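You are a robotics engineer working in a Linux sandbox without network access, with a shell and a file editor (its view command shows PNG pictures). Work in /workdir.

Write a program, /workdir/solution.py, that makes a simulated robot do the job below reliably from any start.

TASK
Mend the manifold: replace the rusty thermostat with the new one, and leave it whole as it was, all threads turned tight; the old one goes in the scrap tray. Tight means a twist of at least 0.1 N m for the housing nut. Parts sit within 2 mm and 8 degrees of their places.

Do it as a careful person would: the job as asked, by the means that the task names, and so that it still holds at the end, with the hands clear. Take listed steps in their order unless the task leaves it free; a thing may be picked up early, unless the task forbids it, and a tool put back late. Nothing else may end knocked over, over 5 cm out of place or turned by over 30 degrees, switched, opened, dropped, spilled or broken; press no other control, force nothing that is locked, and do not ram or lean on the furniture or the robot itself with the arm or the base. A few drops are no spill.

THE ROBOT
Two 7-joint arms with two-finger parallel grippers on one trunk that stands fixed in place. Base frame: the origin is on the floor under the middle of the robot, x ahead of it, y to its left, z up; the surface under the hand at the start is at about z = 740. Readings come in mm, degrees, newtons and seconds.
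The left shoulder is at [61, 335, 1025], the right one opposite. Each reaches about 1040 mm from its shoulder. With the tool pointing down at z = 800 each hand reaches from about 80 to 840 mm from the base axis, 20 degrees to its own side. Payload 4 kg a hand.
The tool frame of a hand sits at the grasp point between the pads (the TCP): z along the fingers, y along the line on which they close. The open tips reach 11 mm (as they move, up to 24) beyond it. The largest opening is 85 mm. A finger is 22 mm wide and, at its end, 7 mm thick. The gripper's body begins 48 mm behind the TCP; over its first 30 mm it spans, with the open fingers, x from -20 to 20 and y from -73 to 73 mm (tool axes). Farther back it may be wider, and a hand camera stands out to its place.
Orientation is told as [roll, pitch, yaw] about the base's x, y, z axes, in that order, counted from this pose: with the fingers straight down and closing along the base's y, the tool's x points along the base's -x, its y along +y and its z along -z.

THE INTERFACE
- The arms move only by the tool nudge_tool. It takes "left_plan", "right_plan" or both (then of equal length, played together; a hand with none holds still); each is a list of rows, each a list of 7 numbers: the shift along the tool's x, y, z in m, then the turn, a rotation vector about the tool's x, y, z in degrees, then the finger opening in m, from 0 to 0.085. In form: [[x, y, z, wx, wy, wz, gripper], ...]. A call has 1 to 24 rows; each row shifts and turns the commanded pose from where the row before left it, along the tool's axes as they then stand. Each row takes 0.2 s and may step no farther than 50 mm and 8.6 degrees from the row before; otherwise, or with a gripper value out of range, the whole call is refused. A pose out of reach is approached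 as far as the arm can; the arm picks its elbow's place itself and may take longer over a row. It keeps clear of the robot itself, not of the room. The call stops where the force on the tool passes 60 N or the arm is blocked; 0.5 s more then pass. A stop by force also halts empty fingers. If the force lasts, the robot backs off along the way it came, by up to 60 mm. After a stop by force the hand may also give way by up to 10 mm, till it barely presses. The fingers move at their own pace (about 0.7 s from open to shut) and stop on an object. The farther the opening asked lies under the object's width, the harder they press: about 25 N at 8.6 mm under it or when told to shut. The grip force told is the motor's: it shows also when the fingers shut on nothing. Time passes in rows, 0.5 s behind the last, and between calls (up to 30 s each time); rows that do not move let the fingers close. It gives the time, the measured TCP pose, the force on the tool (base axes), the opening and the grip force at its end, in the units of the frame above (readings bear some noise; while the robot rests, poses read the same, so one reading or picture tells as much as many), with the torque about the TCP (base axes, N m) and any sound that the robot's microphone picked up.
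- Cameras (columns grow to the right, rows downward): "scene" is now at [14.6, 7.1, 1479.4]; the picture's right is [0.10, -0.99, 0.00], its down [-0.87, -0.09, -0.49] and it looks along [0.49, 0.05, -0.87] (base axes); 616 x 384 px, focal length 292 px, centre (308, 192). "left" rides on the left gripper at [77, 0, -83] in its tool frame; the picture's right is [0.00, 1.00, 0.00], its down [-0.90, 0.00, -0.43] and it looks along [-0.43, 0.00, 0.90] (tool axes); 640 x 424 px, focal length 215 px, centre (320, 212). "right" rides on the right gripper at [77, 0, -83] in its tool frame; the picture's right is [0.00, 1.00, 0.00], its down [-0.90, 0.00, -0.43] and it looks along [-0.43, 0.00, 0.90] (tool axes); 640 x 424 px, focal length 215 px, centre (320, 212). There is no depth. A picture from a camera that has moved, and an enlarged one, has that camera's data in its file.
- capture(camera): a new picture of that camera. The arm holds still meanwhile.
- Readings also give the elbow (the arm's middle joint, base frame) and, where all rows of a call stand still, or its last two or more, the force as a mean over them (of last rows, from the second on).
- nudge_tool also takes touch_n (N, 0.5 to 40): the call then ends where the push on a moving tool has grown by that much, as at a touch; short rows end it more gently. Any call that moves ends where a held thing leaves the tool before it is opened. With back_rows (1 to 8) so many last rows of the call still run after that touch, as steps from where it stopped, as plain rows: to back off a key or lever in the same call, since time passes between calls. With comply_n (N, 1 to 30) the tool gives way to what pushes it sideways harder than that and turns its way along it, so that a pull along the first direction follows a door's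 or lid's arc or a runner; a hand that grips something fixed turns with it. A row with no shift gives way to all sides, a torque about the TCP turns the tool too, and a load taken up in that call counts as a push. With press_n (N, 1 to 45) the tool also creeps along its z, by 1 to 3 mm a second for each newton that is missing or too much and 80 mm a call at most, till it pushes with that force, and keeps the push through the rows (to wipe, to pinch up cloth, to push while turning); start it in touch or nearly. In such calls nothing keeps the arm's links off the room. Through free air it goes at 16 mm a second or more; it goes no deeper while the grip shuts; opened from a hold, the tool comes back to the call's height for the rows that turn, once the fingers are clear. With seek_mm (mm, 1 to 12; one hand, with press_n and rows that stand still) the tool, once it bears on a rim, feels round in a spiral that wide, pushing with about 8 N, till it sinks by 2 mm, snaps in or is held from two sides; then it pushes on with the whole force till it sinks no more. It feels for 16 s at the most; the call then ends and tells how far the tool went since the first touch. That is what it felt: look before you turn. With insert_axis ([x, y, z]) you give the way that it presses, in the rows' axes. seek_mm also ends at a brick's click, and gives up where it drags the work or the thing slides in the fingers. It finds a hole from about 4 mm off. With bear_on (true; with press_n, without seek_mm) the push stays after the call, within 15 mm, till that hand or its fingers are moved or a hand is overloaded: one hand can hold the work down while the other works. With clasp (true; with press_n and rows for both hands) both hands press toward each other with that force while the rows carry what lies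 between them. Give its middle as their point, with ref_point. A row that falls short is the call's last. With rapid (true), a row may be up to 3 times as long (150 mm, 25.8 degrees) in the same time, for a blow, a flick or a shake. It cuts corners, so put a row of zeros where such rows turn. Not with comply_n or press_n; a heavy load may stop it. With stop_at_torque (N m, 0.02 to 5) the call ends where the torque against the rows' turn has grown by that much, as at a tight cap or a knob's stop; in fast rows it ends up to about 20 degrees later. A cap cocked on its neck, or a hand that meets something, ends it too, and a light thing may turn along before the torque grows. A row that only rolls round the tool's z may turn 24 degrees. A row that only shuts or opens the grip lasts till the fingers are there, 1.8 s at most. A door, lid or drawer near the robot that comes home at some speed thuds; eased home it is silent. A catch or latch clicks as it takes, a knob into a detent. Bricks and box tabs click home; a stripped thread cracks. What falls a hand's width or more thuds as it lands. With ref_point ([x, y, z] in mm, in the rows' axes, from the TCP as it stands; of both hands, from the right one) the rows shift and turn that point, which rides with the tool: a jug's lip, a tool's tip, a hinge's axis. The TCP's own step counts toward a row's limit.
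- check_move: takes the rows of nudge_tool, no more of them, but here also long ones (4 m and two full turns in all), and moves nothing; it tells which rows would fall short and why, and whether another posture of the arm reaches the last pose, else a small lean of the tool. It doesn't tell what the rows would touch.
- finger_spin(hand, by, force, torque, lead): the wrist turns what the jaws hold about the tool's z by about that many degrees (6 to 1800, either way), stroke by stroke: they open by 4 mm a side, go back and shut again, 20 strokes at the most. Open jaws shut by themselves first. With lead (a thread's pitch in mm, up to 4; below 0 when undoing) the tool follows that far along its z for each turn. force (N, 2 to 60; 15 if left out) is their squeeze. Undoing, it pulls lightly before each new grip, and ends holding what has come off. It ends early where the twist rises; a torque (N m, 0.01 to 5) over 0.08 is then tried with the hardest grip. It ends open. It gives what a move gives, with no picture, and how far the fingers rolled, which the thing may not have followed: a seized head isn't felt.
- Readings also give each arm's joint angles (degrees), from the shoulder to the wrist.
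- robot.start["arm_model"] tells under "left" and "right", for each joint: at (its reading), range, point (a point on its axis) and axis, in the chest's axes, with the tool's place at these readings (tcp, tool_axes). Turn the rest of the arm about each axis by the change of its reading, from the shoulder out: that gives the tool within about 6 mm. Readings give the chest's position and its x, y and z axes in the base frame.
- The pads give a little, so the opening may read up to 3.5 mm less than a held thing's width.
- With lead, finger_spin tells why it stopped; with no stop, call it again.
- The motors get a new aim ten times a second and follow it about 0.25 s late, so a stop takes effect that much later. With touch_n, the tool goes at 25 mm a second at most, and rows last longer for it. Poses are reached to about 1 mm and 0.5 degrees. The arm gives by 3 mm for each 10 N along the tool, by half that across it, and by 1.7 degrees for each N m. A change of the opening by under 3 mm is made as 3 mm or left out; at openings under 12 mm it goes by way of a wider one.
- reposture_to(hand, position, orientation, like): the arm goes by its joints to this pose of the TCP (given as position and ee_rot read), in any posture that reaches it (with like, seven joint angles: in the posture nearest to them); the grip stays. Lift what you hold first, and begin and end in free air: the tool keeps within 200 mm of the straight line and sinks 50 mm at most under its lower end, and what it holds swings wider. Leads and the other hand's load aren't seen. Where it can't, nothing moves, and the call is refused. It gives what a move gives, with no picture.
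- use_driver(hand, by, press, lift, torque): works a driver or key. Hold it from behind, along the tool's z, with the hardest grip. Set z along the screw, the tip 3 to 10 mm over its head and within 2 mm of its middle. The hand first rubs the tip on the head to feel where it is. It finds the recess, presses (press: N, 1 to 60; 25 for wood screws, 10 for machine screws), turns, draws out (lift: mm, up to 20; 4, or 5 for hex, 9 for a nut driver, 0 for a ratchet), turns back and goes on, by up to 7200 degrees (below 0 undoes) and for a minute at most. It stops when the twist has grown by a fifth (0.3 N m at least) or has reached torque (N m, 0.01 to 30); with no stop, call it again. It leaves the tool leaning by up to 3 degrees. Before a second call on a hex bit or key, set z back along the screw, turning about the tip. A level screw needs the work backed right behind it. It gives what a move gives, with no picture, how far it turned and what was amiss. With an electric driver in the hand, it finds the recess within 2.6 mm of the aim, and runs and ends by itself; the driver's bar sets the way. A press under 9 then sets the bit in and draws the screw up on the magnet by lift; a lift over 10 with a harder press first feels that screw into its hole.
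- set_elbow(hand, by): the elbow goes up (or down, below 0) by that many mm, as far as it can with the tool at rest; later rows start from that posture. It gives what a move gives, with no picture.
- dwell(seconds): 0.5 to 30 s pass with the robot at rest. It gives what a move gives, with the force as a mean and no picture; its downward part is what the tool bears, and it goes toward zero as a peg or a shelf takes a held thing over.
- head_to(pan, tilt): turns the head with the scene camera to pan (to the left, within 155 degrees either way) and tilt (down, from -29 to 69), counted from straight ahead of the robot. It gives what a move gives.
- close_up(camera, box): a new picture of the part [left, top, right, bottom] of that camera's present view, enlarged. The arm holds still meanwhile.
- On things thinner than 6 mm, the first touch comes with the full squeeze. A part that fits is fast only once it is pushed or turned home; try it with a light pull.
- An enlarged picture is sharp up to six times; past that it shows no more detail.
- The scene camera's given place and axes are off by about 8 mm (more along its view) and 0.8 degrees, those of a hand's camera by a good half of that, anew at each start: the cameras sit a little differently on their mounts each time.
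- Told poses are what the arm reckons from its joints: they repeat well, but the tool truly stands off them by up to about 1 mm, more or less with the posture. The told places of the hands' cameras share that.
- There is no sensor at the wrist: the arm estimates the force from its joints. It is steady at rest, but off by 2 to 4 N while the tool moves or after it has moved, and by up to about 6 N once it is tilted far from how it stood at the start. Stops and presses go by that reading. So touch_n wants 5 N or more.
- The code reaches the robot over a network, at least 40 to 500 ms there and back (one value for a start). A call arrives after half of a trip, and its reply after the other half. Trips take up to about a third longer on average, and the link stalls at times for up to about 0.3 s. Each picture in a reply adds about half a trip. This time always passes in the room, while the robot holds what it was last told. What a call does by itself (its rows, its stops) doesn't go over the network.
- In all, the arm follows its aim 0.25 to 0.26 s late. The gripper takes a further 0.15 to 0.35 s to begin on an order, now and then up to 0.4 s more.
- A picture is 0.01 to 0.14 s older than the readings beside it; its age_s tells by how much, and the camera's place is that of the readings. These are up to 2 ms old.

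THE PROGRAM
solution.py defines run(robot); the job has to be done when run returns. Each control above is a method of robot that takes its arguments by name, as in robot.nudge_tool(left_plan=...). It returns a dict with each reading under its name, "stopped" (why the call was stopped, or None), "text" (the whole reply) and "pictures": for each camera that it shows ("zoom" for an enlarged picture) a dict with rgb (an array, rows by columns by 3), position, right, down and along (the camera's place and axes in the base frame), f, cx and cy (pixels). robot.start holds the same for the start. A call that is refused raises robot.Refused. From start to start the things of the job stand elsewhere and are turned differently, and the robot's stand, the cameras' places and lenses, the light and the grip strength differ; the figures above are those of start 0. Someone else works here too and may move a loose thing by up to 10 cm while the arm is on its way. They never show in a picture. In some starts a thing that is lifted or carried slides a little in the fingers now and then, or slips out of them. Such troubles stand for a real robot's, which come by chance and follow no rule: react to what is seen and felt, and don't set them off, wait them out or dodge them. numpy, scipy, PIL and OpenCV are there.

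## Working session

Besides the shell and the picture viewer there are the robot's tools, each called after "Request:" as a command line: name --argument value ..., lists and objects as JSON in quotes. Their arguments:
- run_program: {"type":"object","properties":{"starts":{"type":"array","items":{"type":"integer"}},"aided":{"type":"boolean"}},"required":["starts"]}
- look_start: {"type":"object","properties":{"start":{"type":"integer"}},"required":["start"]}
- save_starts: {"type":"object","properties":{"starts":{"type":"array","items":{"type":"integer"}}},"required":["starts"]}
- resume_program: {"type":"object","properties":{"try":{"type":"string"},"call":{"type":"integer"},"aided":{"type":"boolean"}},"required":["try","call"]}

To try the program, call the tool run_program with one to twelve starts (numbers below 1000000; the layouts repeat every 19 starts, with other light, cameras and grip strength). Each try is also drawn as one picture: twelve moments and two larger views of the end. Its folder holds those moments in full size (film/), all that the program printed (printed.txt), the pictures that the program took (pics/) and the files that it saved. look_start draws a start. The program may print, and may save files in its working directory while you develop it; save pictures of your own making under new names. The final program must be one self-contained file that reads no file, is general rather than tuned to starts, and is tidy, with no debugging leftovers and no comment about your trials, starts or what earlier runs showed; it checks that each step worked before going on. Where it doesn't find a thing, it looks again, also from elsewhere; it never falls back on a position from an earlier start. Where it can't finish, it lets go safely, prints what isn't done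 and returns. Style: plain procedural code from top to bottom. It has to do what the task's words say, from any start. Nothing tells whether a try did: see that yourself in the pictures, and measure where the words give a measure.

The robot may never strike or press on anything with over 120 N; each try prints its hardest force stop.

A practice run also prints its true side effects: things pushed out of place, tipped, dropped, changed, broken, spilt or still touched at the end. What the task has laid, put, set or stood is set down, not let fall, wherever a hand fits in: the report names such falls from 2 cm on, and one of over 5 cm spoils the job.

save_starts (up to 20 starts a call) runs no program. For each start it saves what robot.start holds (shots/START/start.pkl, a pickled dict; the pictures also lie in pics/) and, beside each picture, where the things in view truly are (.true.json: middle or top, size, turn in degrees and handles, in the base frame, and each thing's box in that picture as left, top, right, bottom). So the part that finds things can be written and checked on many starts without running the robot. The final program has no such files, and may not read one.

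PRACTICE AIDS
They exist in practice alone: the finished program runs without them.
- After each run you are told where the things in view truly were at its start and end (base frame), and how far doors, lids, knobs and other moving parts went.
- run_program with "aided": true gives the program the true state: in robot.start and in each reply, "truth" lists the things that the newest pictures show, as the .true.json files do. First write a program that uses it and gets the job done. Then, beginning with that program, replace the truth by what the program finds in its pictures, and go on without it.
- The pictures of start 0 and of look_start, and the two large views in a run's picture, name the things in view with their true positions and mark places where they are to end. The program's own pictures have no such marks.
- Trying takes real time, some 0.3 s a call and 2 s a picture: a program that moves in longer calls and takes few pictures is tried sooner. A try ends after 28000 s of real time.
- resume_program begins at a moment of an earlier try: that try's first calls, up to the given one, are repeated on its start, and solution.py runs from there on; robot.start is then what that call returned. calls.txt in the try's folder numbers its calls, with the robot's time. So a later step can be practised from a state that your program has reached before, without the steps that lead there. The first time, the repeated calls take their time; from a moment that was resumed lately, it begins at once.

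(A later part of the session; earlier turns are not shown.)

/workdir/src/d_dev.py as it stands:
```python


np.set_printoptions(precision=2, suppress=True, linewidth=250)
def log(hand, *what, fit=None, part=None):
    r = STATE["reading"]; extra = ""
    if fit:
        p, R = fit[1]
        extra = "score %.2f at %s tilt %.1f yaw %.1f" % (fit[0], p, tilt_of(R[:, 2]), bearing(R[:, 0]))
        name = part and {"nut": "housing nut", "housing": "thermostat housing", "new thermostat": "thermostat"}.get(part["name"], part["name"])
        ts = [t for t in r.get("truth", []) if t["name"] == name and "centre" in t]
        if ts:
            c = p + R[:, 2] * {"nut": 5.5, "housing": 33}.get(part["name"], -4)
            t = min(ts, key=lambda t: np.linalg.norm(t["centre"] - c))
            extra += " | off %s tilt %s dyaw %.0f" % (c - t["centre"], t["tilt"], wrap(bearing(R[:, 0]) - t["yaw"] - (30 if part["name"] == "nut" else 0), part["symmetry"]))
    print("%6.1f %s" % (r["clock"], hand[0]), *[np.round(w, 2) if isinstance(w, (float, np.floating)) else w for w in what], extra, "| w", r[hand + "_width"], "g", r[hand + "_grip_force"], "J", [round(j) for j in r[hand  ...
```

```bash
cd /workdir && cat mk.sh && wc -l src/*.py && cat src/a_vision.py
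```

```text
#!/bin/bash
cd /workdir && cat src/a_vision.py src/b_motion.py src/c_job.py src/d_dev.py $1 > solution.py && python3 -c "import solution"
  310 src/a_vision.py
  185 src/b_motion.py
  451 src/c_job.py
   15 src/d_dev.py
  961 total
"""Replace the rusty thermostat of the water manifold with the new one.

Lengths are in mm and angles in degrees. A pose is a pair (place, rotation matrix) in the base frame.
"""
import math

import cv2
import numpy as np
from scipy.optimize import least_squares
from scipy.spatial.transform import Rotation

UP = np.array([0.0, 0.0, 1.0])
TABLE = 740.0
RANDOM = np.random.default_rng(0)


# ---------------------------------------------------------------- geometry

def unit(v):
    v = np.asarray(v, float)
    return v / (np.linalg.norm(v, axis=-1, keepdims=True) + 1e-12)


def turn(vector):
    """Rotation matrix (or matrices) of rotation vectors."""
    return Rotation.from_rotvec(np.array(vector, float), degrees=True).as_matrix()


def turn_vector(rotation):
    return Rotation.from_matrix(rotation).as_rotvec(degrees=True)


def spin(angle):
    return turn(np.multiply.outer(angle, UP))


def bearing(v):
    return math.degrees(math.atan2(v[1], v[0]))


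def wrap(angle, period=360.0):
    return (angle + period / 2) % period - period / 2


def tilt_of(axis):
    return math.degrees(math.acos(np.clip(axis[2], -1, 1)))


def leaning(axis):
    """The smallest rotation that takes the vertical onto this axis."""
    return turn(unit(np.cross(UP, axis) + [1e-9, 0, 0]) * tilt_of(axis))


def apart(a, b):
    return math.hypot(a[0] - b[0], a[1] - b[1])


def at_height(place, z):
    return np.array([place[0], place[1], z])


# ---------------------------------------------------------------- the parts

def ring(radius, z, x=0.0):
    """Points and tangents of a circular edge."""
    a = np.linspace(0, 2 * np.pi, int(16 + 1.6 * radius), endpoint=False)
    return np.c_[x + radius * np.cos(a), radius * np.sin(a), z + 0 * a, -np.sin(a), np.cos(a), 0 * a]


def outline(corners):
    """Points and tangents of straight edges."""
    rows = []
    for a, b in zip(np.array(corners[:-1], float), np.array(corners[1:], float)):
        n = math.ceil(np.linalg.norm(b - a) / 2)
        rows += [[*(a + (b - a) * (i + 0.5) / n), *unit(b - a)] for i in range(n)]
    return np.array(rows)


def shape(round_edges, other_edges, discs):
    """Edges round the part's z axis, its other edges, and the discs (radius, z, x) that hide what lies behind them."""
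    return {"round": np.vstack(round_edges), "edges": np.vstack(round_edges + other_edges), "discs": np.array(discs, float)}


STUDS = (-47.0, 47.0)
BRIDGE = [(-20.5, 7.6), (-14.8, 20.3), (-12, 23.2), (-8, 24.7), (8, 24.7), (12, 23.2), (14.8, 20.3), (20.5, 7.6)]
HEXAGON = [(7.5 * math.cos(k * math.pi / 3), 7.5 * math.sin(k * math.pi / 3)) for k in range(7)]

THERMOSTAT_SHAPE = shape(
    [ring(27, 0), ring(27, 2.5), ring(17, 2.5), ring(15, 6), ring(13, -21), ring(13, -23), ring(7, -23), ring(6, -28)],
    [outline([(x, y, z) for x, z in BRIDGE]) for y in (-1, 1)],
    [(27, 0, 0), (27, 2.5, 0), (15, 6, 0), (12, -7, 0), (12, -14, 0), (13, -21, 0), (13, -23, 0), (7, -27, 0)])
HOUSING_SHAPE = shape(
    [ring(13, 66), ring(16.5, 66), ring(16.4, 34), ring(28.5, 22), ring(35, 0)],
    [ring(12.5, 10, x) for x in STUDS] + [ring(5.6, 10, x) for x in STUDS],
    [(16.5, 66, 0), (17.5, 63.5, 0), (16.4, 52, 0), (16.4, 42, 0), (16.4, 34, 0), (28.5, 22, 0), (28.5, 15, 0),
     (35, 10, 0), (35, 3, 0)] + [(r, 10, x * share) for x in STUDS for r, share in ((12.5, 1), (20, 0.6))])
SEAT_SHAPE = shape(
    [ring(36, 0), ring(28.6, 0)],
    [ring(12.5, 0, x) for x in STUDS] + [ring(3, 19.2, x) for x in STUDS],
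    [(4, z, x) for x in STUDS for z in (6, 12, 18)])
NUT_SHAPE = shape(
    [ring(4.4, 11), ring(8.7, 0), ring(8.7, 1.5)],
    [outline([(x, y, 11) for x, y in HEXAGON])] + [outline([(x, y, 3.5), (x, y, 11)]) for x, y in HEXAGON[:6]],
    [(6.9, 11, 0), (6.9, 7, 0), (6.9, 3.5, 0), (8.7, 1.5, 0), (8.7, 0, 0)])


# ---------------------------------------------------------------- pictures

def view_of(picture, error=np.zeros(6)):
    """A picture with its camera's pose, corrected by the error of its mount (shift and turn in its own axes)."""
    u, _, vt = np.linalg.svd(np.stack([picture["right"], picture["down"], picture["along"]], 1))
    axes = u @ vt
    return {"rgb": np.asarray(picture["rgb"], np.uint8), "f": picture["f"],
            "centre": np.array([picture["cx"], picture["cy"]]) - 0.5,
            "at": picture["position"] + axes @ error[:3], "axes": axes @ turn(error[3:])}


def project(view, points):
    d = (points - view["at"]) @ view["axes"]
    return d[..., :2] / np.maximum(d[..., 2:], 1.0) * view["f"] + view["centre"]


# ---------------------------------------------------------------- finding things by their colour

CELL = 3.0
GRID = np.stack(np.meshgrid(np.arange(150, 810, CELL), np.arange(-630, 630, CELL), indexing="ij"), -1)


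def colours(view, z):
    """Redness, blueness and lightness of the grid's cells at height z, against the table's wood, and which are in sight."""
    points = np.dstack([GRID, np.full(GRID.shape[:2], z)])
    pixels = project(view, points).astype("f4")
    rows, columns = view["rgb"].shape[:2]
    seen = ((pixels > 1) & (pixels < [columns - 2, rows - 2])).all(2) & ((points - view["at"]) @ view["axes"][:, 2] > 1)
    seen &= pixels[..., 1] < view.get("fingers", rows)
    r, g, b = np.log(cv2.remap(view["rgb"], pixels, None, cv2.INTER_LINEAR) + 8.0).transpose(2, 0, 1)
    tones = np.stack([r - g, b - g, g])
    warm = seen & (r - b > 0.15) & (r - g < 0.45)
    tones -= np.median(tones[:, warm], axis=1)[:, None, None] if warm.any() else 0
    bleached_wood = (r > math.log(256)) & (g - b > 0.05) & (g - b < 0.45)
    return tones * ~bleached_wood, seen


def is_wood(red, blue, light):
    return (np.abs(red) < 0.12) & (np.abs(blue) < 0.16) & (light > -0.65)


def is_dark_green(red, blue, light):
    return (red < -0.06) & (blue > 0.05) & (light < -0.3)


def is_red(red, blue, light):
    return (red > 0.45) & (blue > -0.05)


def is_steel(red, blue, light):
    return ((blue > 0.13) | (light < -0.5)) & (red < 0.1) & (blue > -0.05)


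def is_white(red, blue, light):
    return (blue > 0.13) & (light > -0.2)


def is_brass(red, blue, light):
    return (blue < -0.22) & (red < 0.25)


def is_brown(red, blue, light):
    return (red > 0.12) & (red < 0.5) & (light < -0.4)


def share_of(views, colour, z):
    """For each cell, the share of the views that show it in this colour."""
    hits = count = 0
    for view in views:
        tones, seen = colours(view, z)
        hits, count = hits + (colour(*tones) & seen), count + seen
    return (hits / np.maximum(count, 1)).astype("f4")


def mean_within(image, radius):
    n = int(radius / CELL)
    disc = (np.hypot(*np.ogrid[-n:n + 1, -n:n + 1]) <= radius / CELL).astype("f4")
    return cv2.filter2D(image, -1, disc / disc.sum(), borderType=cv2.BORDER_CONSTANT)


def patches(views, colour, z, radius, most=4):
    """Middles of the patches of this colour and about this radius, the likeliest first."""
    share = share_of(views, colour, z)
    inside = mean_within(share, radius)
    wood = share_of(views, is_wood, z)
    inner, outer = radius + 20, radius + 55
    around = (mean_within(wood, outer) * outer ** 2 - mean_within(wood, inner) * inner ** 2) / (outer ** 2 - inner ** 2)
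    score = inside * around ** 3
    found = []
    while len(found) < most and score.max() > 0.005:
        middle = GRID.reshape(-1, 2)[score.argmax()]
        score[np.linalg.norm(GRID - middle, axis=2) < 2 * radius + 10] = 0
        for _ in range(3):
            weight = (share * (np.linalg.norm(GRID - middle, axis=2) < 1.6 * radius))[..., None]
            middle = (GRID * weight).sum((0, 1)) / weight.sum()
        found.append(at_height(middle, z))
    return found


# ---------------------------------------------------------------- finding poses by edges

BINS = 12
EVERY_WAY = np.array([[math.sqrt(1 - z * z) * math.cos(2.4 * k), math.sqrt(1 - z * z) * math.sin(2.4 * k), z]
                      for k, z in enumerate(np.linspace(1, -1, 220))])


def edge_distances(view):
    """For each direction, every pixel's distance to the nearest edge that runs that way."""
    if "edges" not in view:
        image = cv2.GaussianBlur(np.sqrt(view["rgb"].astype("f4") + 6), (0, 0), 1.3)
        gx, gy = cv2.Sobel(image, cv2.CV_32F, 1, 0), cv2.Sobel(image, cv2.CV_32F, 0, 1)
        gain = 100 / max(0.12, float(np.median(np.hypot(gx, gy).max(2))))
        edge = cv2.Canny(*[(g * gain).clip(-2e4, 2e4).astype("i2") for g in (gx, gy)], 220, 400, L2gradient=True) > 0
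        across = np.arctan2(2 * (gx * gy).sum(2), (gx * gx - gy * gy).sum(2)) / 2
        way = (across / np.pi + 0.5) * BINS
        maps = np.stack([cv2.distanceTransform((~edge | (np.abs(wrap(way - k, BINS)) > 1.3)).astype("u1"), cv2.DIST_L2, 5)
                         for k in range(BINS)]).clip(0, 1e3)
        maps[:, [0, -1]] = maps[:, :, [0, -1]] = 1e3
        view["edges"] = maps
    return view["edges"]


def seen_edges(model, eye):
    """The model's edge points that are not hidden from an eye at this place in its frame."""
    edges, discs = model["edges"], model["discs"]
    way = eye - edges[:, :3]
    share = (discs[:, 1] - edges[:, 2:3]) / (way[:, 2:] + 1e-9)
    x, y = edges[:, :1] + share * way[:, :1] - discs[:, 2], edges[:, 1:2] + share * way[:, 1:2]
    return edges[~((share > 1e-4) & (share < 1) & (np.hypot(x, y) < discs[:, 0])).any(1)]


def match(model, views, places, rotations, blur):
    """How well the model's edges lie on the pictures' edges (0 to 1), for each of many similar poses."""
    total = 0
    for view in views:
        maps = edge_distances(view)
        edges = seen_edges(model, (view["at"] - places.mean(0)) @ rotations[0]).astype("f4")
        to_camera = (rotations.transpose(0, 2, 1) @ view["axes"]).astype("f4")
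        point = edges[:, :3] @ to_camera + ((places - view["at"]) @ view["axes"]).astype("f4")[:, None]
        along = edges[:, 3:] @ to_camera
        depth = np.maximum(point[..., 2], 1)
        x, y = point[..., 0] / depth, point[..., 1] / depth
        way = np.arctan2(along[..., 1] - y * along[..., 2], along[..., 0] - x * along[..., 2])
        k = np.rint(way * (BINS / np.pi)).astype(int) % BINS
        u = np.rint(x * view["f"] + view["centre"][0]).astype(int).clip(0, maps.shape[2] - 1)
        v = np.rint(y * view["f"] + view["centre"][1]).astype(int).clip(0, maps.shape[1] - 1)
        off = maps[k, v, u] / np.maximum(blur * view["f"] / depth, 1.2)
        total = total + (1 / (1 + off * off)).mean(1)
    return total / len(views)


def refine(model, views, pose, shift, twist, rounds=14):
    """Shrinking random search round a pose, with this spread along and about the model's axes. Gives (score, pose)."""
    place, rotation = pose
    spread = np.r_[np.ones(3) * shift, np.ones(3) * twist]
    for size in np.geomspace(1, 0.06 / spread[:3].max(), rounds):
        step = RANDOM.normal(size=(160, 6)) * spread * size * (RANDOM.random((160, 6)) < 0.6)
        step[0] = 0
        score = match(model, views, place + step[:, :3] @ rotation.T, rotation @ turn(step[:, 3:]),
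                      max(0.25, 0.6 * spread[:3].max() * size))
        best = step[np.argsort(-score)[:4]].mean(0)
        place, rotation = place + rotation @ best[:3], rotation @ turn(best[3:])
    return float(match(model, views, place[None], rotation[None], 0.3)[0]), (place, rotation)


def search(model, views, middle, reach, axes=(UP,), lean=0.0):
    """The best pose in a box round a middle, with the model's z axis within about lean of one of these axes."""
    size = np.hypot(*model["round"][:, :2].T).max()
    step = 0.6 + size / 8
    steps = [np.arange(-int(r / step), int(r / step) + 1) * step for r in reach]
    places = middle + np.stack(np.meshgrid(*steps), -1).reshape(-1, 3)
    body = dict(model, edges=model["round"][::2])
    seeds = []
    for axis in axes:
        score = match(body, views, places, leaning(axis)[None], 0.7 * step)
        seeds += [(score[i], (places[i], leaning(axis))) for i in np.argsort(-score)[:max(2, 24 // len(axes))]]
    shift = np.array([1, 1, reach[2] > 0]) * step / 2
    seeds = [refine(body, views, pose, shift, [lean, lean, 0], 8) for _, pose in sorted(seeds, key=lambda s: -s[0])[:40]]
    fits = []
    for _, (place, rotation) in sorted(seeds, key=lambda s: -s[0])[:8]:
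        rolls = rotation @ spin(np.arange(0, 180, 3.0))
        score = [match(model, views, place[None], roll[None], 0.3 * step)[0] for roll in rolls]
        fits.append(refine(model, views, (place, rolls[np.argmax(score)]), shift / 2, [lean / 3, lean / 3, 2]))
    return max(fits, key=lambda f: f[0])


def mount_error(pictures, error, pose):
    """The camera's error and the upright housing's pose that agree best with pictures of it from several sides."""
    for _ in range(2):
        marks = []
        for picture in pictures:
            view = view_of(picture, error)
            _, (place, rotation) = max((refine(HOUSING_SHAPE, [view], pose, shift, 1.0) for shift in (0.5, 2, 4, 6)), key=lambda f: f[0])
            points = seen_edges(HOUSING_SHAPE, (view["at"] - place) @ rotation)[::4, :3]
            marks.append((picture, points, project(view, place + points @ rotation.T)))

        def misfit(x):
            place, rotation = at_height(x[6:8], pose[0][2]), spin(x[8])
            return np.concatenate([(project(view_of(picture, x[:6]), place + points @ rotation.T) - pixels).ravel()
                                   for picture, points, pixels in marks] + [x[:3] / 4, x[3:6] * 2])

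        x = least_squares(misfit, np.r_[error, pose[0][:2], bearing(pose[1][:, 0])], loss="soft_l1").x
        error, pose = x[:6], (at_height(x[6:8], pose[0][2]), spin(x[8]))
    return error, pose
```

```bash
cd /workdir && cat src/b_motion.py
```

```text
# ---------------------------------------------------------------- moving the arms

FINGERS_DOWN = np.diag([-1.0, 1.0, -1.0])
SIDE = {"left": 1, "right": -1}
CLEAR = TABLE + 185  # a hand and its load pass over everything on the table at this height
STATE = {}


class Trouble(Exception):
    """A step has not worked."""


def call(control, **arguments):
    STATE["reading"] = getattr(STATE["robot"], control)(**arguments)
    return STATE["reading"]


def tool_pose(hand):
    angles = STATE["reading"][hand + "_ee_rot"]
    rotation = Rotation.from_euler("xyz", angles, degrees=True).as_matrix() @ FINGERS_DOWN
    return np.array(STATE["reading"][hand + "_position"], float), rotation


def width(hand):
    return STATE["reading"][hand + "_width"]


def downward(place, yaw):
    return np.array(place, float), spin(yaw) @ FINGERS_DOWN


def yaw_of(tool):
    return bearing(tool[1][:, 1]) - 90


def raised(pose, by):
    return pose[0] + UP * by, pose[1]


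def rows_between(start, end, opening, step):
    """Rows of a straight move, rounded as the robot rounds them, and the pose that they lead to."""
    (place, rotation), twist = start, turn_vector(start[1].T @ end[1])
    length = np.linalg.norm(end[0] - place)
    count = max(1, math.ceil(np.linalg.norm(twist) / 22))
    only_roll = math.hypot(*twist[:2]) < 0.15 and length < 1.2 * count
    if not only_roll:
        count = max(1, math.ceil(np.linalg.norm(twist) / 8), math.ceil(length / step))
    rows = []
    for share in np.arange(1, count + 1) / count:
        shift = np.round((start[0] + (end[0] - start[0]) * share - place) @ rotation, 1)
        swing = np.round(turn_vector(rotation.T @ start[1] @ turn(twist * share)), 1) * (UP if only_roll else 1)
        rows.append([*(shift / 1000).tolist(), *swing.tolist(), opening / 1000])
        place, rotation = place + rotation @ shift, rotation @ turn(swing)
    return rows, (place, rotation)


def move(hand, *stops, step=40.0, touch=None):
    """Go through the stops, each a pose or an opening of the jaws. Tells whether a touch ended the move."""
    start = aim = STATE["aim"][hand]
    rows = []
    for stop in stops:
        if np.isscalar(stop):
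            STATE["jaws"][hand] = stop
            rows.append([0, 0, 0, 0, 0, 0, stop / 1000])
        else:
            more, aim = rows_between(aim, stop, STATE["jaws"][hand], step)
            rows += more
    for first in range(0, len(rows), 24):
        reply = call("nudge_tool", **{hand + "_plan": rows[first:first + 24]}, **({"touch_n": touch} if touch else {}))
        short = any("out of reach" in key for key in reply)
        if reply["stopped"] or short:
            break
    touched = "changed by as much as was asked" in (reply["stopped"] or "")
    if touched:
        way = unit(aim[0] - start[0])
        aim = start[0] + way * ((tool_pose(hand)[0] - start[0]) @ way), aim[1]
    elif reply["stopped"] or short:
        aim = tool_pose(hand)
    STATE["aim"][hand] = aim
    if reply.get("heard") or short or (reply["stopped"] and not touched): log(hand, "NOTE", reply.get("heard"), reply["stopped"], [v for k, v in reply.items() if "out of reach" in k])  #DEV
    load = STATE["load"][hand]
    if load and width(hand) < load["width"] - 4:
        STATE["load"][hand] = None
        raise Trouble(f"the {load['part']['name']} slipped out of the fingers")
    if short or (reply["stopped"] and not touched):
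        raise Trouble(f"the {hand} arm did not get there ({reply['stopped'] or 'out of reach'})")
    return touched


def shoulder(hand):
    return np.array(STATE["robot"].start["arm_model"][hand]["point"][1])[:2]


def wrist_for(hand, tool):
    """The last joint's likely angle at this pose, and the turn about the vertical that keeps it farthest from its ends."""
    now = STATE["aim"][hand]
    swing = wrap(bearing(tool[0][:2] - shoulder(hand)) - bearing(now[0][:2] - shoulder(hand)))
    unturned = STATE["reading"][hand + "_joint angles"][6] + SIDE[hand] * swing
    angle = wrap(unturned - SIDE[hand] * (yaw_of(tool) - yaw_of(now)))
    return angle, SIDE[hand] * (unturned - angle)


def easiest(hand, tools):
    """Which of these tool poses suits the wrist best."""
    return int(np.argmin([max(abs(angle), 70) + 0.1 * abs(by) for angle, by in (wrist_for(hand, tool) for tool in tools)]))


def easy_yaw(hand, place):
    """The yaw that puts the wrist in the middle of its range over this place."""
    return SIDE[hand] * wrist_for(hand, downward(place, 0))[0]


def fly(hand, tool, opening=None):
    """Up, over and down to a pose in free air."""
    now = STATE["aim"][hand]
    by = wrist_for(hand, tool)[1]
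    if apart(now[0], tool[0]) < 10 and abs(by) < 20:
        stops = [tool]
    else:
        up, over = (at_height(place, max(place[2], CLEAR)) for place in (now[0], tool[0]))
        stops = [(up, now[1])] if up[2] > now[0][2] else []
        stops += [downward(up + (over - up) * share, yaw_of(now) + by * share) for share in (0.5, 1)] + [tool]
    move(hand, *stops, *([] if opening in (None, STATE["jaws"][hand]) else [opening]))


def go_home(hand):
    place = np.array([380, 440 * SIDE[hand], TABLE + 300])
    fly(hand, downward(place, easy_yaw(hand, place)))


# ---------------------------------------------------------------- looking with the hands

def wide_view(hand):
    return hand_view(hand, call("capture", camera=hand)["pictures"][hand])


def hand_view(hand, picture):
    view = view_of(picture, STATE["error"][hand])
    return dict(view, fingers=view["centre"][1] + 0.08 * view["f"])


def close_up(hand, place, radius):
    """An enlarged picture round a place, taken once the arm has settled."""
    call("dwell", seconds=0.5)
    (tool, rotation), lens = tool_pose(hand), STATE["lens"][hand]
    view = dict(lens, at=tool + rotation @ lens["at"], axes=rotation @ lens["axes"])
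    size = np.array(lens["rgb"].shape[1::-1])
    half = size * min(0.5, radius * view["f"] / max((place - view["at"]) @ view["axes"][:, 2], 1) / size[1])
    middle = np.clip(project(view, place), half, size - half)
    box = [round(float(x)) for x in (*(middle - half), *(middle + half))]
    return call("close_up", camera=hand, box=box)["pictures"]["zoom"]


def look(hand, place, radius):
    return view_of(close_up(hand, place, radius), STATE["error"][hand])


def hover(hand, place, yaw=None, height=CLEAR, back=0.0):
    """Bring the hand over a place, as near as it reaches; with back, the camera rather than the fingers."""
    yaw = easy_yaw(hand, place) if yaw is None else yaw
    tool, rotation = downward(at_height(place, height), yaw)
    arm = (tool - rotation[:, 0] * back)[:2] - shoulder(hand)
    farthest = 690 - 0.6 * max(height - CLEAR, 0)
    fly(hand, (at_height(shoulder(hand) + unit(arm) * np.clip(np.linalg.norm(arm), 270, farthest), height), rotation))


def look_round(hand, place):
    """Wide views from high over a place, in three directions."""
    yaw, views = easy_yaw(hand, place), []
    for by in (-60, 0, 60):
        hover(hand, place, yaw + by, TABLE + 320)
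        views.append(wide_view(hand))
    return views


def likely_places(hand, colour, z, radius, near):
    """Places to look for a thing: where it should be, then patches of its colour seen from there and from elsewhere."""
    if near is not None:
        yield near
    lookouts = [(x, y * SIDE[hand]) for y in (150, 380, -80) for x in (380, 560)]
    for lookout in ([] if near is None else [near]) + lookouts:
        found = patches(look_round(hand, lookout), colour, z, radius)
        yield from (place for place in found if apart(place, shoulder(hand)) < 720)
```

```bash
cd /workdir && cat src/c_job.py src/d_dev.py
```

```text
# ---------------------------------------------------------------- the things

SEAT_Z = TABLE + 72
PITCH = 1.25
GOOD_FIT = 0.45

# size: radius of its patch of colour; frame: radius of a close-up; middle and grip: heights of its middle and of the
# TCP over its origin; across: the tool's yaw on it; widths: what the jaws may read on it; flank: how it is taken when it lies
NUT = {"name": "nut", "shape": NUT_SHAPE, "colour": is_brass, "size": 8, "frame": 20, "middle": 5.5, "grip": 28.0,
       "across": 0, "symmetry": 60, "opening": 24, "widths": (11.5, 15.3)}
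HOUSING = {"name": "housing", "shape": HOUSING_SHAPE, "colour": is_steel, "size": 35, "frame": 62, "middle": 30, "grip": 61.0,
           "across": 90, "symmetry": 180, "opening": 55, "widths": (30, 36)}
NEW = {"name": "new thermostat", "shape": THERMOSTAT_SHAPE, "colour": is_steel, "size": 22, "frame": 40, "middle": 0, "grip": 32.5,
       "across": 0, "symmetry": 180, "opening": 28, "widths": (9, 14),
       "flank": {"z": 1.2, "back": 10.0, "opening": 68, "widths": (50, 56), "lying": 59}}
RUSTY = dict(NEW, name="rusty thermostat", colour=is_brown)


def compose(a, b):
    return a[0] + a[1] @ b[0], a[1] @ b[1]


def inverse(pose):
    return -pose[0] @ pose[1], pose[1].T


def middle_of(part, pose):
    return pose[0] + pose[1][:, 2] * part["middle"]


def upright(rotation):
    return leaning(rotation[:, 2]).T @ rotation


def twins(rotation, symmetry):
    return rotation @ spin(np.arange(0.0, 360, symmetry))


def twin_nearest(pose, rotation, symmetry):
    return pose[0], max(twins(pose[1], symmetry), key=lambda twin: twin[:, 0] @ rotation[:, 0])


def resting_height(part, rotation):
    return -(part["shape"]["edges"][:, :3] @ rotation[2]).min()


def steady(part, views, fit):
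    """A fit that is nearly upright is made again as an upright one."""
    if tilt_of(fit[1][1][:, 2]) > 3:
        return fit
    return refine(part["shape"], views, (fit[1][0], upright(fit[1][1])), 0.5, [0, 0, 1])


def locate(hand, part, near):
    """A loose part's pose, however it lies."""
    for place in likely_places(hand, part["colour"], TABLE + part["size"], part["size"], near):
        yaw = easy_yaw(hand, place)
        for by in (0, 70):
            hover(hand, place, yaw + by)
            views = [look(hand, place, part["frame"] + 20)]
            reach = np.array([1, 1, 0.7]) * (8 + part["size"] / 2)
            fit = search(part["shape"], views, place - UP * part["middle"], reach, lean=2)
            if fit[0] < 0.65:
                fit = max(fit, search(part["shape"], views, place, reach, EVERY_WAY, 5), key=lambda f: f[0])
            score, pose = steady(part, views, fit)
            log(hand, "locate", part["name"], place, fit=(score, pose), part=part)  #DEV
            if score > GOOD_FIT:
                return pose
    raise Trouble(f"the {part['name']} is nowhere to be seen")


def find_manifold(hand, model, near):
    """The pose of the seat, or of the housing on it, seen from over it."""
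    for place in likely_places(hand, is_dark_green, TABLE + 25, 70, near):
        hover(hand, place, back=60)
        place = at_height(place, SEAT_Z)
        score, pose = search(model, [look(hand, place + UP * 15, 85)], place, [45, 45, 0])
        log(hand, "manifold", fit=(score, pose))  #DEV
        if score > GOOD_FIT:
            return pose
    raise Trouble("the manifold is nowhere to be seen")


def calibrate(hand, near):
    """Learn how this hand's camera sits, from the housing on the manifold. Gives the housing's pose."""
    for place in likely_places(hand, is_dark_green, TABLE + 25, 70, near):
        yaw, place = easy_yaw(hand, place), at_height(place, SEAT_Z)
        hover(hand, place, yaw, CLEAR + 60)
        pictures = [close_up(hand, place + UP * 30, 100)]
        score, pose = search(HOUSING_SHAPE, [view_of(pictures[0])], place, [50, 50, 12], lean=1)
        log(hand, "first", fit=(score, pose))  #DEV
        if score < GOOD_FIT:
            continue
        place = at_height(pose[0], SEAT_Z)
        aside = spin(yaw)[:, 1] * 45
        for by, shift in ((-80, 0), (0, aside), (80, 0)):
            hover(hand, place + shift, yaw + by)
            pictures.append(close_up(hand, place + UP * 30, 70))
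            STATE["table"].append(wide_view(hand))
        error, pose = mount_error(pictures, np.zeros(6), (place, upright(pose[1])))
        scores = [match(HOUSING_SHAPE, [view_of(picture, error)], pose[0][None], pose[1][None], 0.3)[0] for picture in pictures]
        log(hand, "calibrated", error, np.array(scores), fit=(min(scores), pose), part=HOUSING)  #DEV
        if min(scores) > GOOD_FIT:
            STATE["error"][hand] = error
            return pose
    raise Trouble("the manifold is nowhere to be seen")


def distance_to(mask):
    return cv2.distanceTransform(np.pad(~mask, 1).astype("u1"), cv2.DIST_L2, 5)[1:-1, 1:-1] * CELL


def free_spot(hand, near, room, sideways=0.0):
    """A bare place on the table close to near, with this much room round it and that far to both sides of the arm."""
    views = STATE["table"]
    clearance = distance_to(mean_within(share_of(views, is_wood, TABLE), 5) < 0.45)
    clearance = np.minimum(clearance, distance_to(mean_within(share_of(views, is_white, TABLE), 20) > 0.8) - 60)
    for place, radius in STATE["taken"]:
        clearance = np.minimum(clearance, np.linalg.norm(GRID - place[:2], axis=2) - radius)
    arm = GRID - shoulder(hand)
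    least = clearance
    for way in (-sideways, sideways):
        cells = ((GRID + way * unit(arm)[..., ::-1] * [-1, 1] - GRID[0, 0]) / CELL).astype("f4")
        least = np.minimum(least, cv2.remap(clearance.astype("f4"), cells[..., 1], cells[..., 0], cv2.INTER_NEAREST))
    strain = np.maximum(np.abs(np.linalg.norm(arm, axis=2) - 450) - 140, 0)
    cost = np.linalg.norm(GRID - near[:2], axis=2) + 30 * (np.maximum(room - least, 0) + strain) - 2 * np.minimum(least, room + 25)
    log(hand, "spot", GRID.reshape(-1, 2)[cost.argmin()], least.ravel()[cost.argmin()], room)  #DEV
    return at_height(GRID.reshape(-1, 2)[cost.argmin()], TABLE)


# ---------------------------------------------------------------- picking and placing

def hold(hand, part, pose):
    STATE["load"][hand] = {"part": part, "pose": compose(inverse(tool_pose(hand)), pose), "width": width(hand)}


def let_go(hand, opening, back=35):
    STATE["load"][hand] = None
    place, rotation = STATE["aim"][hand]
    move(hand, opening, (place - rotation[:, 2] * back, rotation), step=12)


def grasp(hand, part, pose, tools_for, opening, widths):
    """Take a part with the easiest of the tool poses that tools_for gives for its pose, after a last look from close by."""
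    choice = easiest(hand, tools_for(pose))
    place, rotation = tools_for(pose)[choice]
    fly(hand, (place - rotation[:, 2] * 45, rotation), opening)
    views = [look(hand, middle_of(part, pose), part["frame"])]
    score, pose = steady(part, views, max((refine(part["shape"], views, pose, shift, 2) for shift in (0.7, 1.5, 3)), key=lambda f: f[0]))
    log(hand, "last look", fit=(score, pose), part=part)  #DEV
    if score < GOOD_FIT:
        raise Trouble(f"the {part['name']} is no longer where it was")
    place, rotation = tools_for(pose)[choice]
    move(hand, (place - rotation[:, 2] * 30, rotation))
    blocked = move(hand, (place, rotation), step=5, touch=10)
    if not blocked:
        move(hand, 0)
    log(hand, "grasp", blocked)  #DEV
    if blocked or not widths[0] < width(hand) < widths[1]:
        let_go(hand, opening, 45)
        raise Trouble(f"the jaws missed the {part['name']}")
    hold(hand, part, pose)
    move(hand, raised(STATE["aim"][hand], 36), step=6)


def grasp_top(hand, part, pose):
    def tools_for(pose):
        place = pose[0] + pose[1][:, 2] * part["grip"]
        return [(place, twin @ spin(part["across"]) @ FINGERS_DOWN) for twin in twins(pose[1], part["symmetry"])]

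    grasp(hand, part, pose, tools_for, part["opening"], part["widths"])


def grasp_flank(hand, part, pose, lean=None):
    """Take a lying part across its level diameter: straight down, or leaning toward its top with the camera on that side."""
    flank = part["flank"]

    def tools_for(pose):
        axis = pose[1][:, 2]
        rotations = [turn(unit(np.cross(UP, axis)) * (lean or 0)) @ spin(bearing(axis) + by) @ FINGERS_DOWN
                     for by in ((180, 0) if lean is None else (180,))]
        return [(pose[0] + axis * flank["z"] - rotation[:, 2] * flank["back"], rotation) for rotation in rotations]

    grasp(hand, part, pose, tools_for, flank["opening"], flank["widths"])


def check_load(hand):
    """See how the part sits in the fingers now."""
    load = STATE["load"][hand]
    part, expected = load["part"], compose(tool_pose(hand), load["pose"])
    views = [look(hand, middle_of(part, expected), part["frame"])]
    fits = [refine(part["shape"], views, raised(expected, -sunk), 1.5, 2.5) for sunk in (0, 0, 3, 6, 9)]
    score, pose = steady(part, views, max(fits, key=lambda f: f[0]))
    log(hand, "load", (pose[0] - expected[0]) @ tool_pose(hand)[1], turn_vector(pose[1] @ expected[1].T) @ tool_pose(hand)[1], fit=(score, pose), part=part)  #DEV
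    if score > 0.35:
        load["pose"] = compose(inverse(tool_pose(hand)), pose)


def lower(hand, place, rotations, entry=0.0):
    """Lower the held part to a place, in the easiest of these rotations, till it touches; the last stretch of
    the way (entry) has to be straight. Tells how far over the place it has stopped."""
    load = STATE["load"][hand]
    goal = place, rotations[easiest(hand, [compose((place, rotation), inverse(load["pose"])) for rotation in rotations])]

    def tool(height):
        return raised(compose(goal, inverse(load["pose"])), height)

    fly(hand, tool(entry + 22))
    check_load(hand)
    move(hand, tool(entry + 13))
    if not move(hand, tool(entry + 3), step=3, touch=6):
        lag = (STATE["aim"][hand][0] - tool_pose(hand)[0]) * [1, 1, 0]
        move(hand, (tool(entry + 1.5)[0] + lag, tool(0)[1]))
        move(hand, raised(STATE["aim"][hand], -entry - 8), step=1.5, touch=6)
    gap = tool_pose(hand)[0] - tool(0)[0]
    log(hand, "lowered", gap)  #DEV
    return gap[2]


def set_down(hand, spot, rotations, opening):
    """Put the held part on the table or in the tray and let go. Gives its pose."""
    load = STATE["load"][hand]
    gap = lower(hand, spot + UP * resting_height(load["part"], rotations[0]), rotations)
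    pose = compose(tool_pose(hand), load["pose"])
    let_go(hand, opening)
    return pose


def turn_up(hand, part, pose):
    """One step toward standing a lying part up. It is first laid across the arm on a free spot, where the
    hand can lean; there it is turned from upside down onto its side, and from its side onto its foot."""
    flank, axis = part["flank"], pose[1][:, 2]
    tilt = tilt_of(axis)
    spot = free_spot(hand, pose[0], 55, 90)
    across = bearing(spot[:2] - shoulder(hand)) - 90 * SIDE[hand]
    ready = apart(pose[0], spot) < 60 and abs(wrap(bearing(axis) - across)) < 30
    if ready:
        after = 0 if tilt < 100 else flank["lying"]
        grasp_flank(hand, part, pose, 0.35 * (tilt - after))
    else:
        after = flank["lying"] if tilt < 100 else tilt
        grasp_flank(hand, part, pose)
    rotation = spin(across - bearing(axis)) @ turn(unit(np.cross(axis, UP)) * (tilt - after)) @ pose[1]
    return middle_of(part, set_down(hand, pose[0] * [1, 1, 0] + UP * TABLE if ready else spot, [rotation], flank["opening"]))


def fetch(hand, part, near, like=None):
    """Find a loose part, stand it up if need be and take it by its top."""
    for _ in range(6):
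        pose = locate(hand, part, near)
        if tilt_of(pose[1][:, 2]) < 25:
            return grasp_top(hand, part, pose if like is None else twin_nearest(pose, like, part["symmetry"]))
        if "flank" not in part:
            break
        near = turn_up(hand, part, pose)
    raise Trouble(f"the {part['name']} will not stand up")


# ---------------------------------------------------------------- the nuts

def stud_at(seat, x):
    return seat[0] + seat[1][:, 0] * x


def nut_on_stud(hand, seat, x):
    """The pose of the nut on this stud, or None."""
    place, views = stud_at(seat, x) + UP * 17, []
    yaw = easy_yaw(hand, place)
    outward = bearing(place - seat[0]) + 180
    for by in sorted((-90, -45, 0, 45, 90), key=lambda by: abs(wrap(outward + by - yaw)))[:2]:
        hover(hand, place, outward + by)
        views.append(look(hand, place, 28))
    score, pose = search(NUT_SHAPE, views, place, [2, 2, 9])
    log(hand, "nut on stud", fit=(score, pose), part=NUT)  #DEV
    return pose if score > GOOD_FIT else None


def stroke_middle(hand, seat, place):
    """The yaw round which the jaws can turn a nut by 30 degrees either way without meeting the housing."""
    yaws = bearing(seat[1][:, 0]) + np.array([0, 180])
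    return yaws[easiest(hand, [downward(place, yaw) for yaw in yaws])]


def grip_nut(hand, pose, middle, way):
    """Shut the jaws on the flats of a nut on its stud, with room for a stroke this way (1 undoes). Gives their yaw."""
    yaw = middle + way * (wrap(way * (bearing(pose[1][:, 0]) - middle) + 6, 60) - 6)
    tool = downward(pose[0] + UP * NUT["grip"], yaw)
    fly(hand, raised(tool, 58), 20)
    if move(hand, tool, step=5, touch=10):
        let_go(hand, 20, 58)
        raise Trouble("the jaws met something over the nut")
    move(hand, 0)
    check_nut_grip(hand)
    return yaw


def check_nut_grip(hand):
    if not NUT["widths"][0] < width(hand) < NUT["widths"][1]:
        log(hand, "bad grip")  #DEV
        let_go(hand, 20, 58)
        raise Trouble("the jaws lost the nut's flats")


def comes_off(hand, yaw):
    """Turn the nut to this yaw under a light pull. Tells whether it has left its stud."""
    before = tool_pose(hand)[0][2]
    move(hand, downward(STATE["aim"][hand][0] + UP * 3.3, yaw))
    log(hand, "pull", tool_pose(hand)[0][2] - before)  #DEV
    return tool_pose(hand)[0][2] - before > 2.2


def unscrew(hand, seat, pose):
    """Turn a nut off its stud and keep it in the jaws."""
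    middle = stroke_middle(hand, seat, pose[0])
    grip_nut(hand, pose, middle, 1)
    place, rise = pose[0] + UP * NUT["grip"], pose[0][2] - seat[0][2] - 10
    while rise < 9.5:
        if rise < 6.5:
            move(hand, downward(place, middle + 30))
        elif comes_off(hand, middle + 30):
            hold(hand, NUT, (tool_pose(hand)[0] - UP * NUT["grip"], spin(middle + 30)))
            return move(hand, raised(STATE["aim"][hand], 15), step=4)
        place, rise = place + UP * PITCH / 6, rise + PITCH / 6
        move(hand, 20, downward(place, middle - 30), 0)
        check_nut_grip(hand)
    let_go(hand, 20, 58)
    raise Trouble("the nut does not come off")


def start_nut(hand, seat, x):
    """Set the held nut on its stud and turn it till its thread has caught."""
    place = stud_at(seat, x) + UP * 17.5
    middle = stroke_middle(hand, seat, place)
    rotation = upright(spin(middle + 30) @ FINGERS_DOWN @ STATE["load"][hand]["pose"][1])
    for _ in range(3):
        if lower(hand, place, [rotation], 2) < 1.2:
            break
        move(hand, raised(STATE["aim"][hand], 8))
    nut = compose(tool_pose(hand), STATE["load"][hand]["pose"])
    move(hand, compose((nut[0], spin(-60)), compose((-nut[0], np.eye(3)), STATE["aim"][hand])), step=1)
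    let_go(hand, 20, 58)


def tighten(hand, seat, pose):
    """Run a nut down till it levers the shut jaws apart: that takes their squeeze times half its corners' span, over 0.15 N m."""
    middle = stroke_middle(hand, seat, pose[0])
    yaw = grip_nut(hand, pose, middle, -1)
    place, flats = pose[0] + UP * NUT["grip"], min(width(hand), 13.0)
    while place[2] > seat[0][2] + 10 + NUT["grip"] - 1.2:
        if yaw < middle - 28:
            yaw = middle + 30
            move(hand, 20, downward(place, yaw), 0)
            check_nut_grip(hand)
        by = min(20, yaw - middle + 30)
        yaw, place = yaw - by, place - UP * PITCH * by / 360
        move(hand, downward(place, yaw))
        if width(hand) > flats + 1.0:
            log(hand, "tight", place[2] - NUT["grip"], STATE["reading"][hand + "_moment"])  #DEV
            let_go(hand, 19, 58)
            return True
    let_go(hand, 20, 58)
    return False


# ---------------------------------------------------------------- the job

def retry(hand, step, *arguments):
    """Do a step, which looks at how things stand first, again after trouble."""
    for attempt in range(6):
        try:
            return step(hand, *arguments)
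        except Trouble as trouble:
            print("Trouble:", trouble)
            if attempt == 5:
                raise


def park(hand, room):
    load = STATE["load"][hand]
    spot = free_spot(hand, STATE["seat"][0], room)
    STATE["taken"].append((spot, room - 10))
    return set_down(hand, spot, [upright(compose(tool_pose(hand), load["pose"])[1])], load["part"]["opening"])


def find_tray(hand, near):
    for place in likely_places(hand, is_red, TABLE + 10, 55, near):
        hover(hand, place, height=CLEAR + 80, back=60)
        for tray in patches([wide_view(hand)], is_red, TABLE + 10, 55, 1):
            if apart(tray, place) < 30:
                return tray
    raise Trouble("the scrap tray is nowhere to be seen")


def job():
    views = STATE["table"]
    go_home("left")
    manifold = next(iter(patches(views, is_dark_green, TABLE + 25, 70)), None)
    spare = next(iter(patches(views, is_steel, TABLE + 30, 22)), None)
    tray = next(iter(patches(views, is_red, TABLE + 10, 55)), None)
    go_home("right")
    seat = calibrate("left", manifold)
    go_home("left")
    seat = STATE["seat"] = calibrate("right", seat[0])
    STATE["taken"].append((seat[0], 95))
    STATE["taken"] += [(cup, 80) for cup in patches(views, is_brown, TABLE + 35, 14) if spare is not None and apart(cup, spare) < 130]
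    nuts = []
    for x in STUDS:
        unscrew("right", seat, nut_on_stud("right", seat, x))
        nuts.append(park("right", 35))
    grasp_top("right", HOUSING, seat)
    housing = park("right", 68)
    grasp_top("right", RUSTY, (seat[0] - UP * 3, seat[1]))
    tray = find_tray("right", tray)
    set_down("right", at_height(tray, TABLE + 4), twins(np.eye(3), 30), 28)
    go_home("right")
    fetch("left", NEW, spare)
    there = find_manifold("left", SEAT_SHAPE, seat[0])
    lower("left", there[0] - UP * 3, twins(there[1], 180), 3)
    let_go("left", 28)
    locate("left", NEW, there[0])
    go_home("left")
    fetch("right", HOUSING, middle_of(HOUSING, housing), housing[1])
    seat = twin_nearest(find_manifold("right", SEAT_SHAPE, seat[0]), seat[1], 180)
    lower("right", seat[0], [seat[1]], 20)
    let_go("right", 55)
    find_manifold("right", HOUSING_SHAPE, seat[0])
    for x, nut in zip(STUDS, nuts):
        fetch("right", NUT, middle_of(NUT, nut))
        start_nut("right", seat, x)
        tighten("right", seat, nut_on_stud("right", seat, x))
        nut_on_stud("right", seat, x)
    go_home("right")


def begin(robot):
    STATE.update(robot=robot, reading=robot.start, aim={}, jaws={}, load={}, error={}, lens={}, taken=[])
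    pictures = robot.start["pictures"]
    STATE["table"] = [view_of(pictures["scene"])]
    for hand in SIDE:
        place, rotation = STATE["aim"][hand] = tool_pose(hand)
        STATE["jaws"][hand], STATE["load"][hand], STATE["error"][hand] = 85, None, np.zeros(6)
        view = hand_view(hand, pictures[hand])
        STATE["lens"][hand] = dict(view, at=(view["at"] - place) @ rotation, axes=rotation.T @ view["axes"])
        STATE["table"].append(view)


def run(robot):
    begin(robot)
    job()


np.set_printoptions(precision=2, suppress=True, linewidth=250)
def log(hand, *what, fit=None, part=None):
    r = STATE["reading"]; extra = ""
    if fit:
        p, R = fit[1]
        extra = "score %.2f at %s tilt %.1f yaw %.1f" % (fit[0], p, tilt_of(R[:, 2]), bearing(R[:, 0]))
        name = part and {"nut": "housing nut", "housing": "thermostat housing", "new thermostat": "thermostat"}.get(part["name"], part["name"])
        ts = [t for t in r.get("truth", []) if t["name"] == name and "centre" in t]
        if ts:
            c = p + R[:, 2] * {"nut": 5.5, "housing": 33}.get(part["name"], -4)
            t = min(ts, key=lambda t: np.linalg.norm(t["centre"] - c))
            extra += " | off %s tilt %s dyaw %.0f" % (c - t["centre"], t["tilt"], wrap(bearing(R[:, 0]) - t["yaw"] - (30 if part["name"] == "nut" else 0), part["symmetry"]))
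    print("%6.1f %s" % (r["clock"], hand[0]), *[np.round(w, 2) if isinstance(w, (float, np.floating)) else w for w in what], extra, "| w", r[hand + "_width"], "g", r[hand + "_grip_force"], "J", [round(j) for j in r[hand + "_joint angles"]], flush=True)
```

```bash
cd /workdir && ./mk.sh && echo ok
```

```text
ok
```

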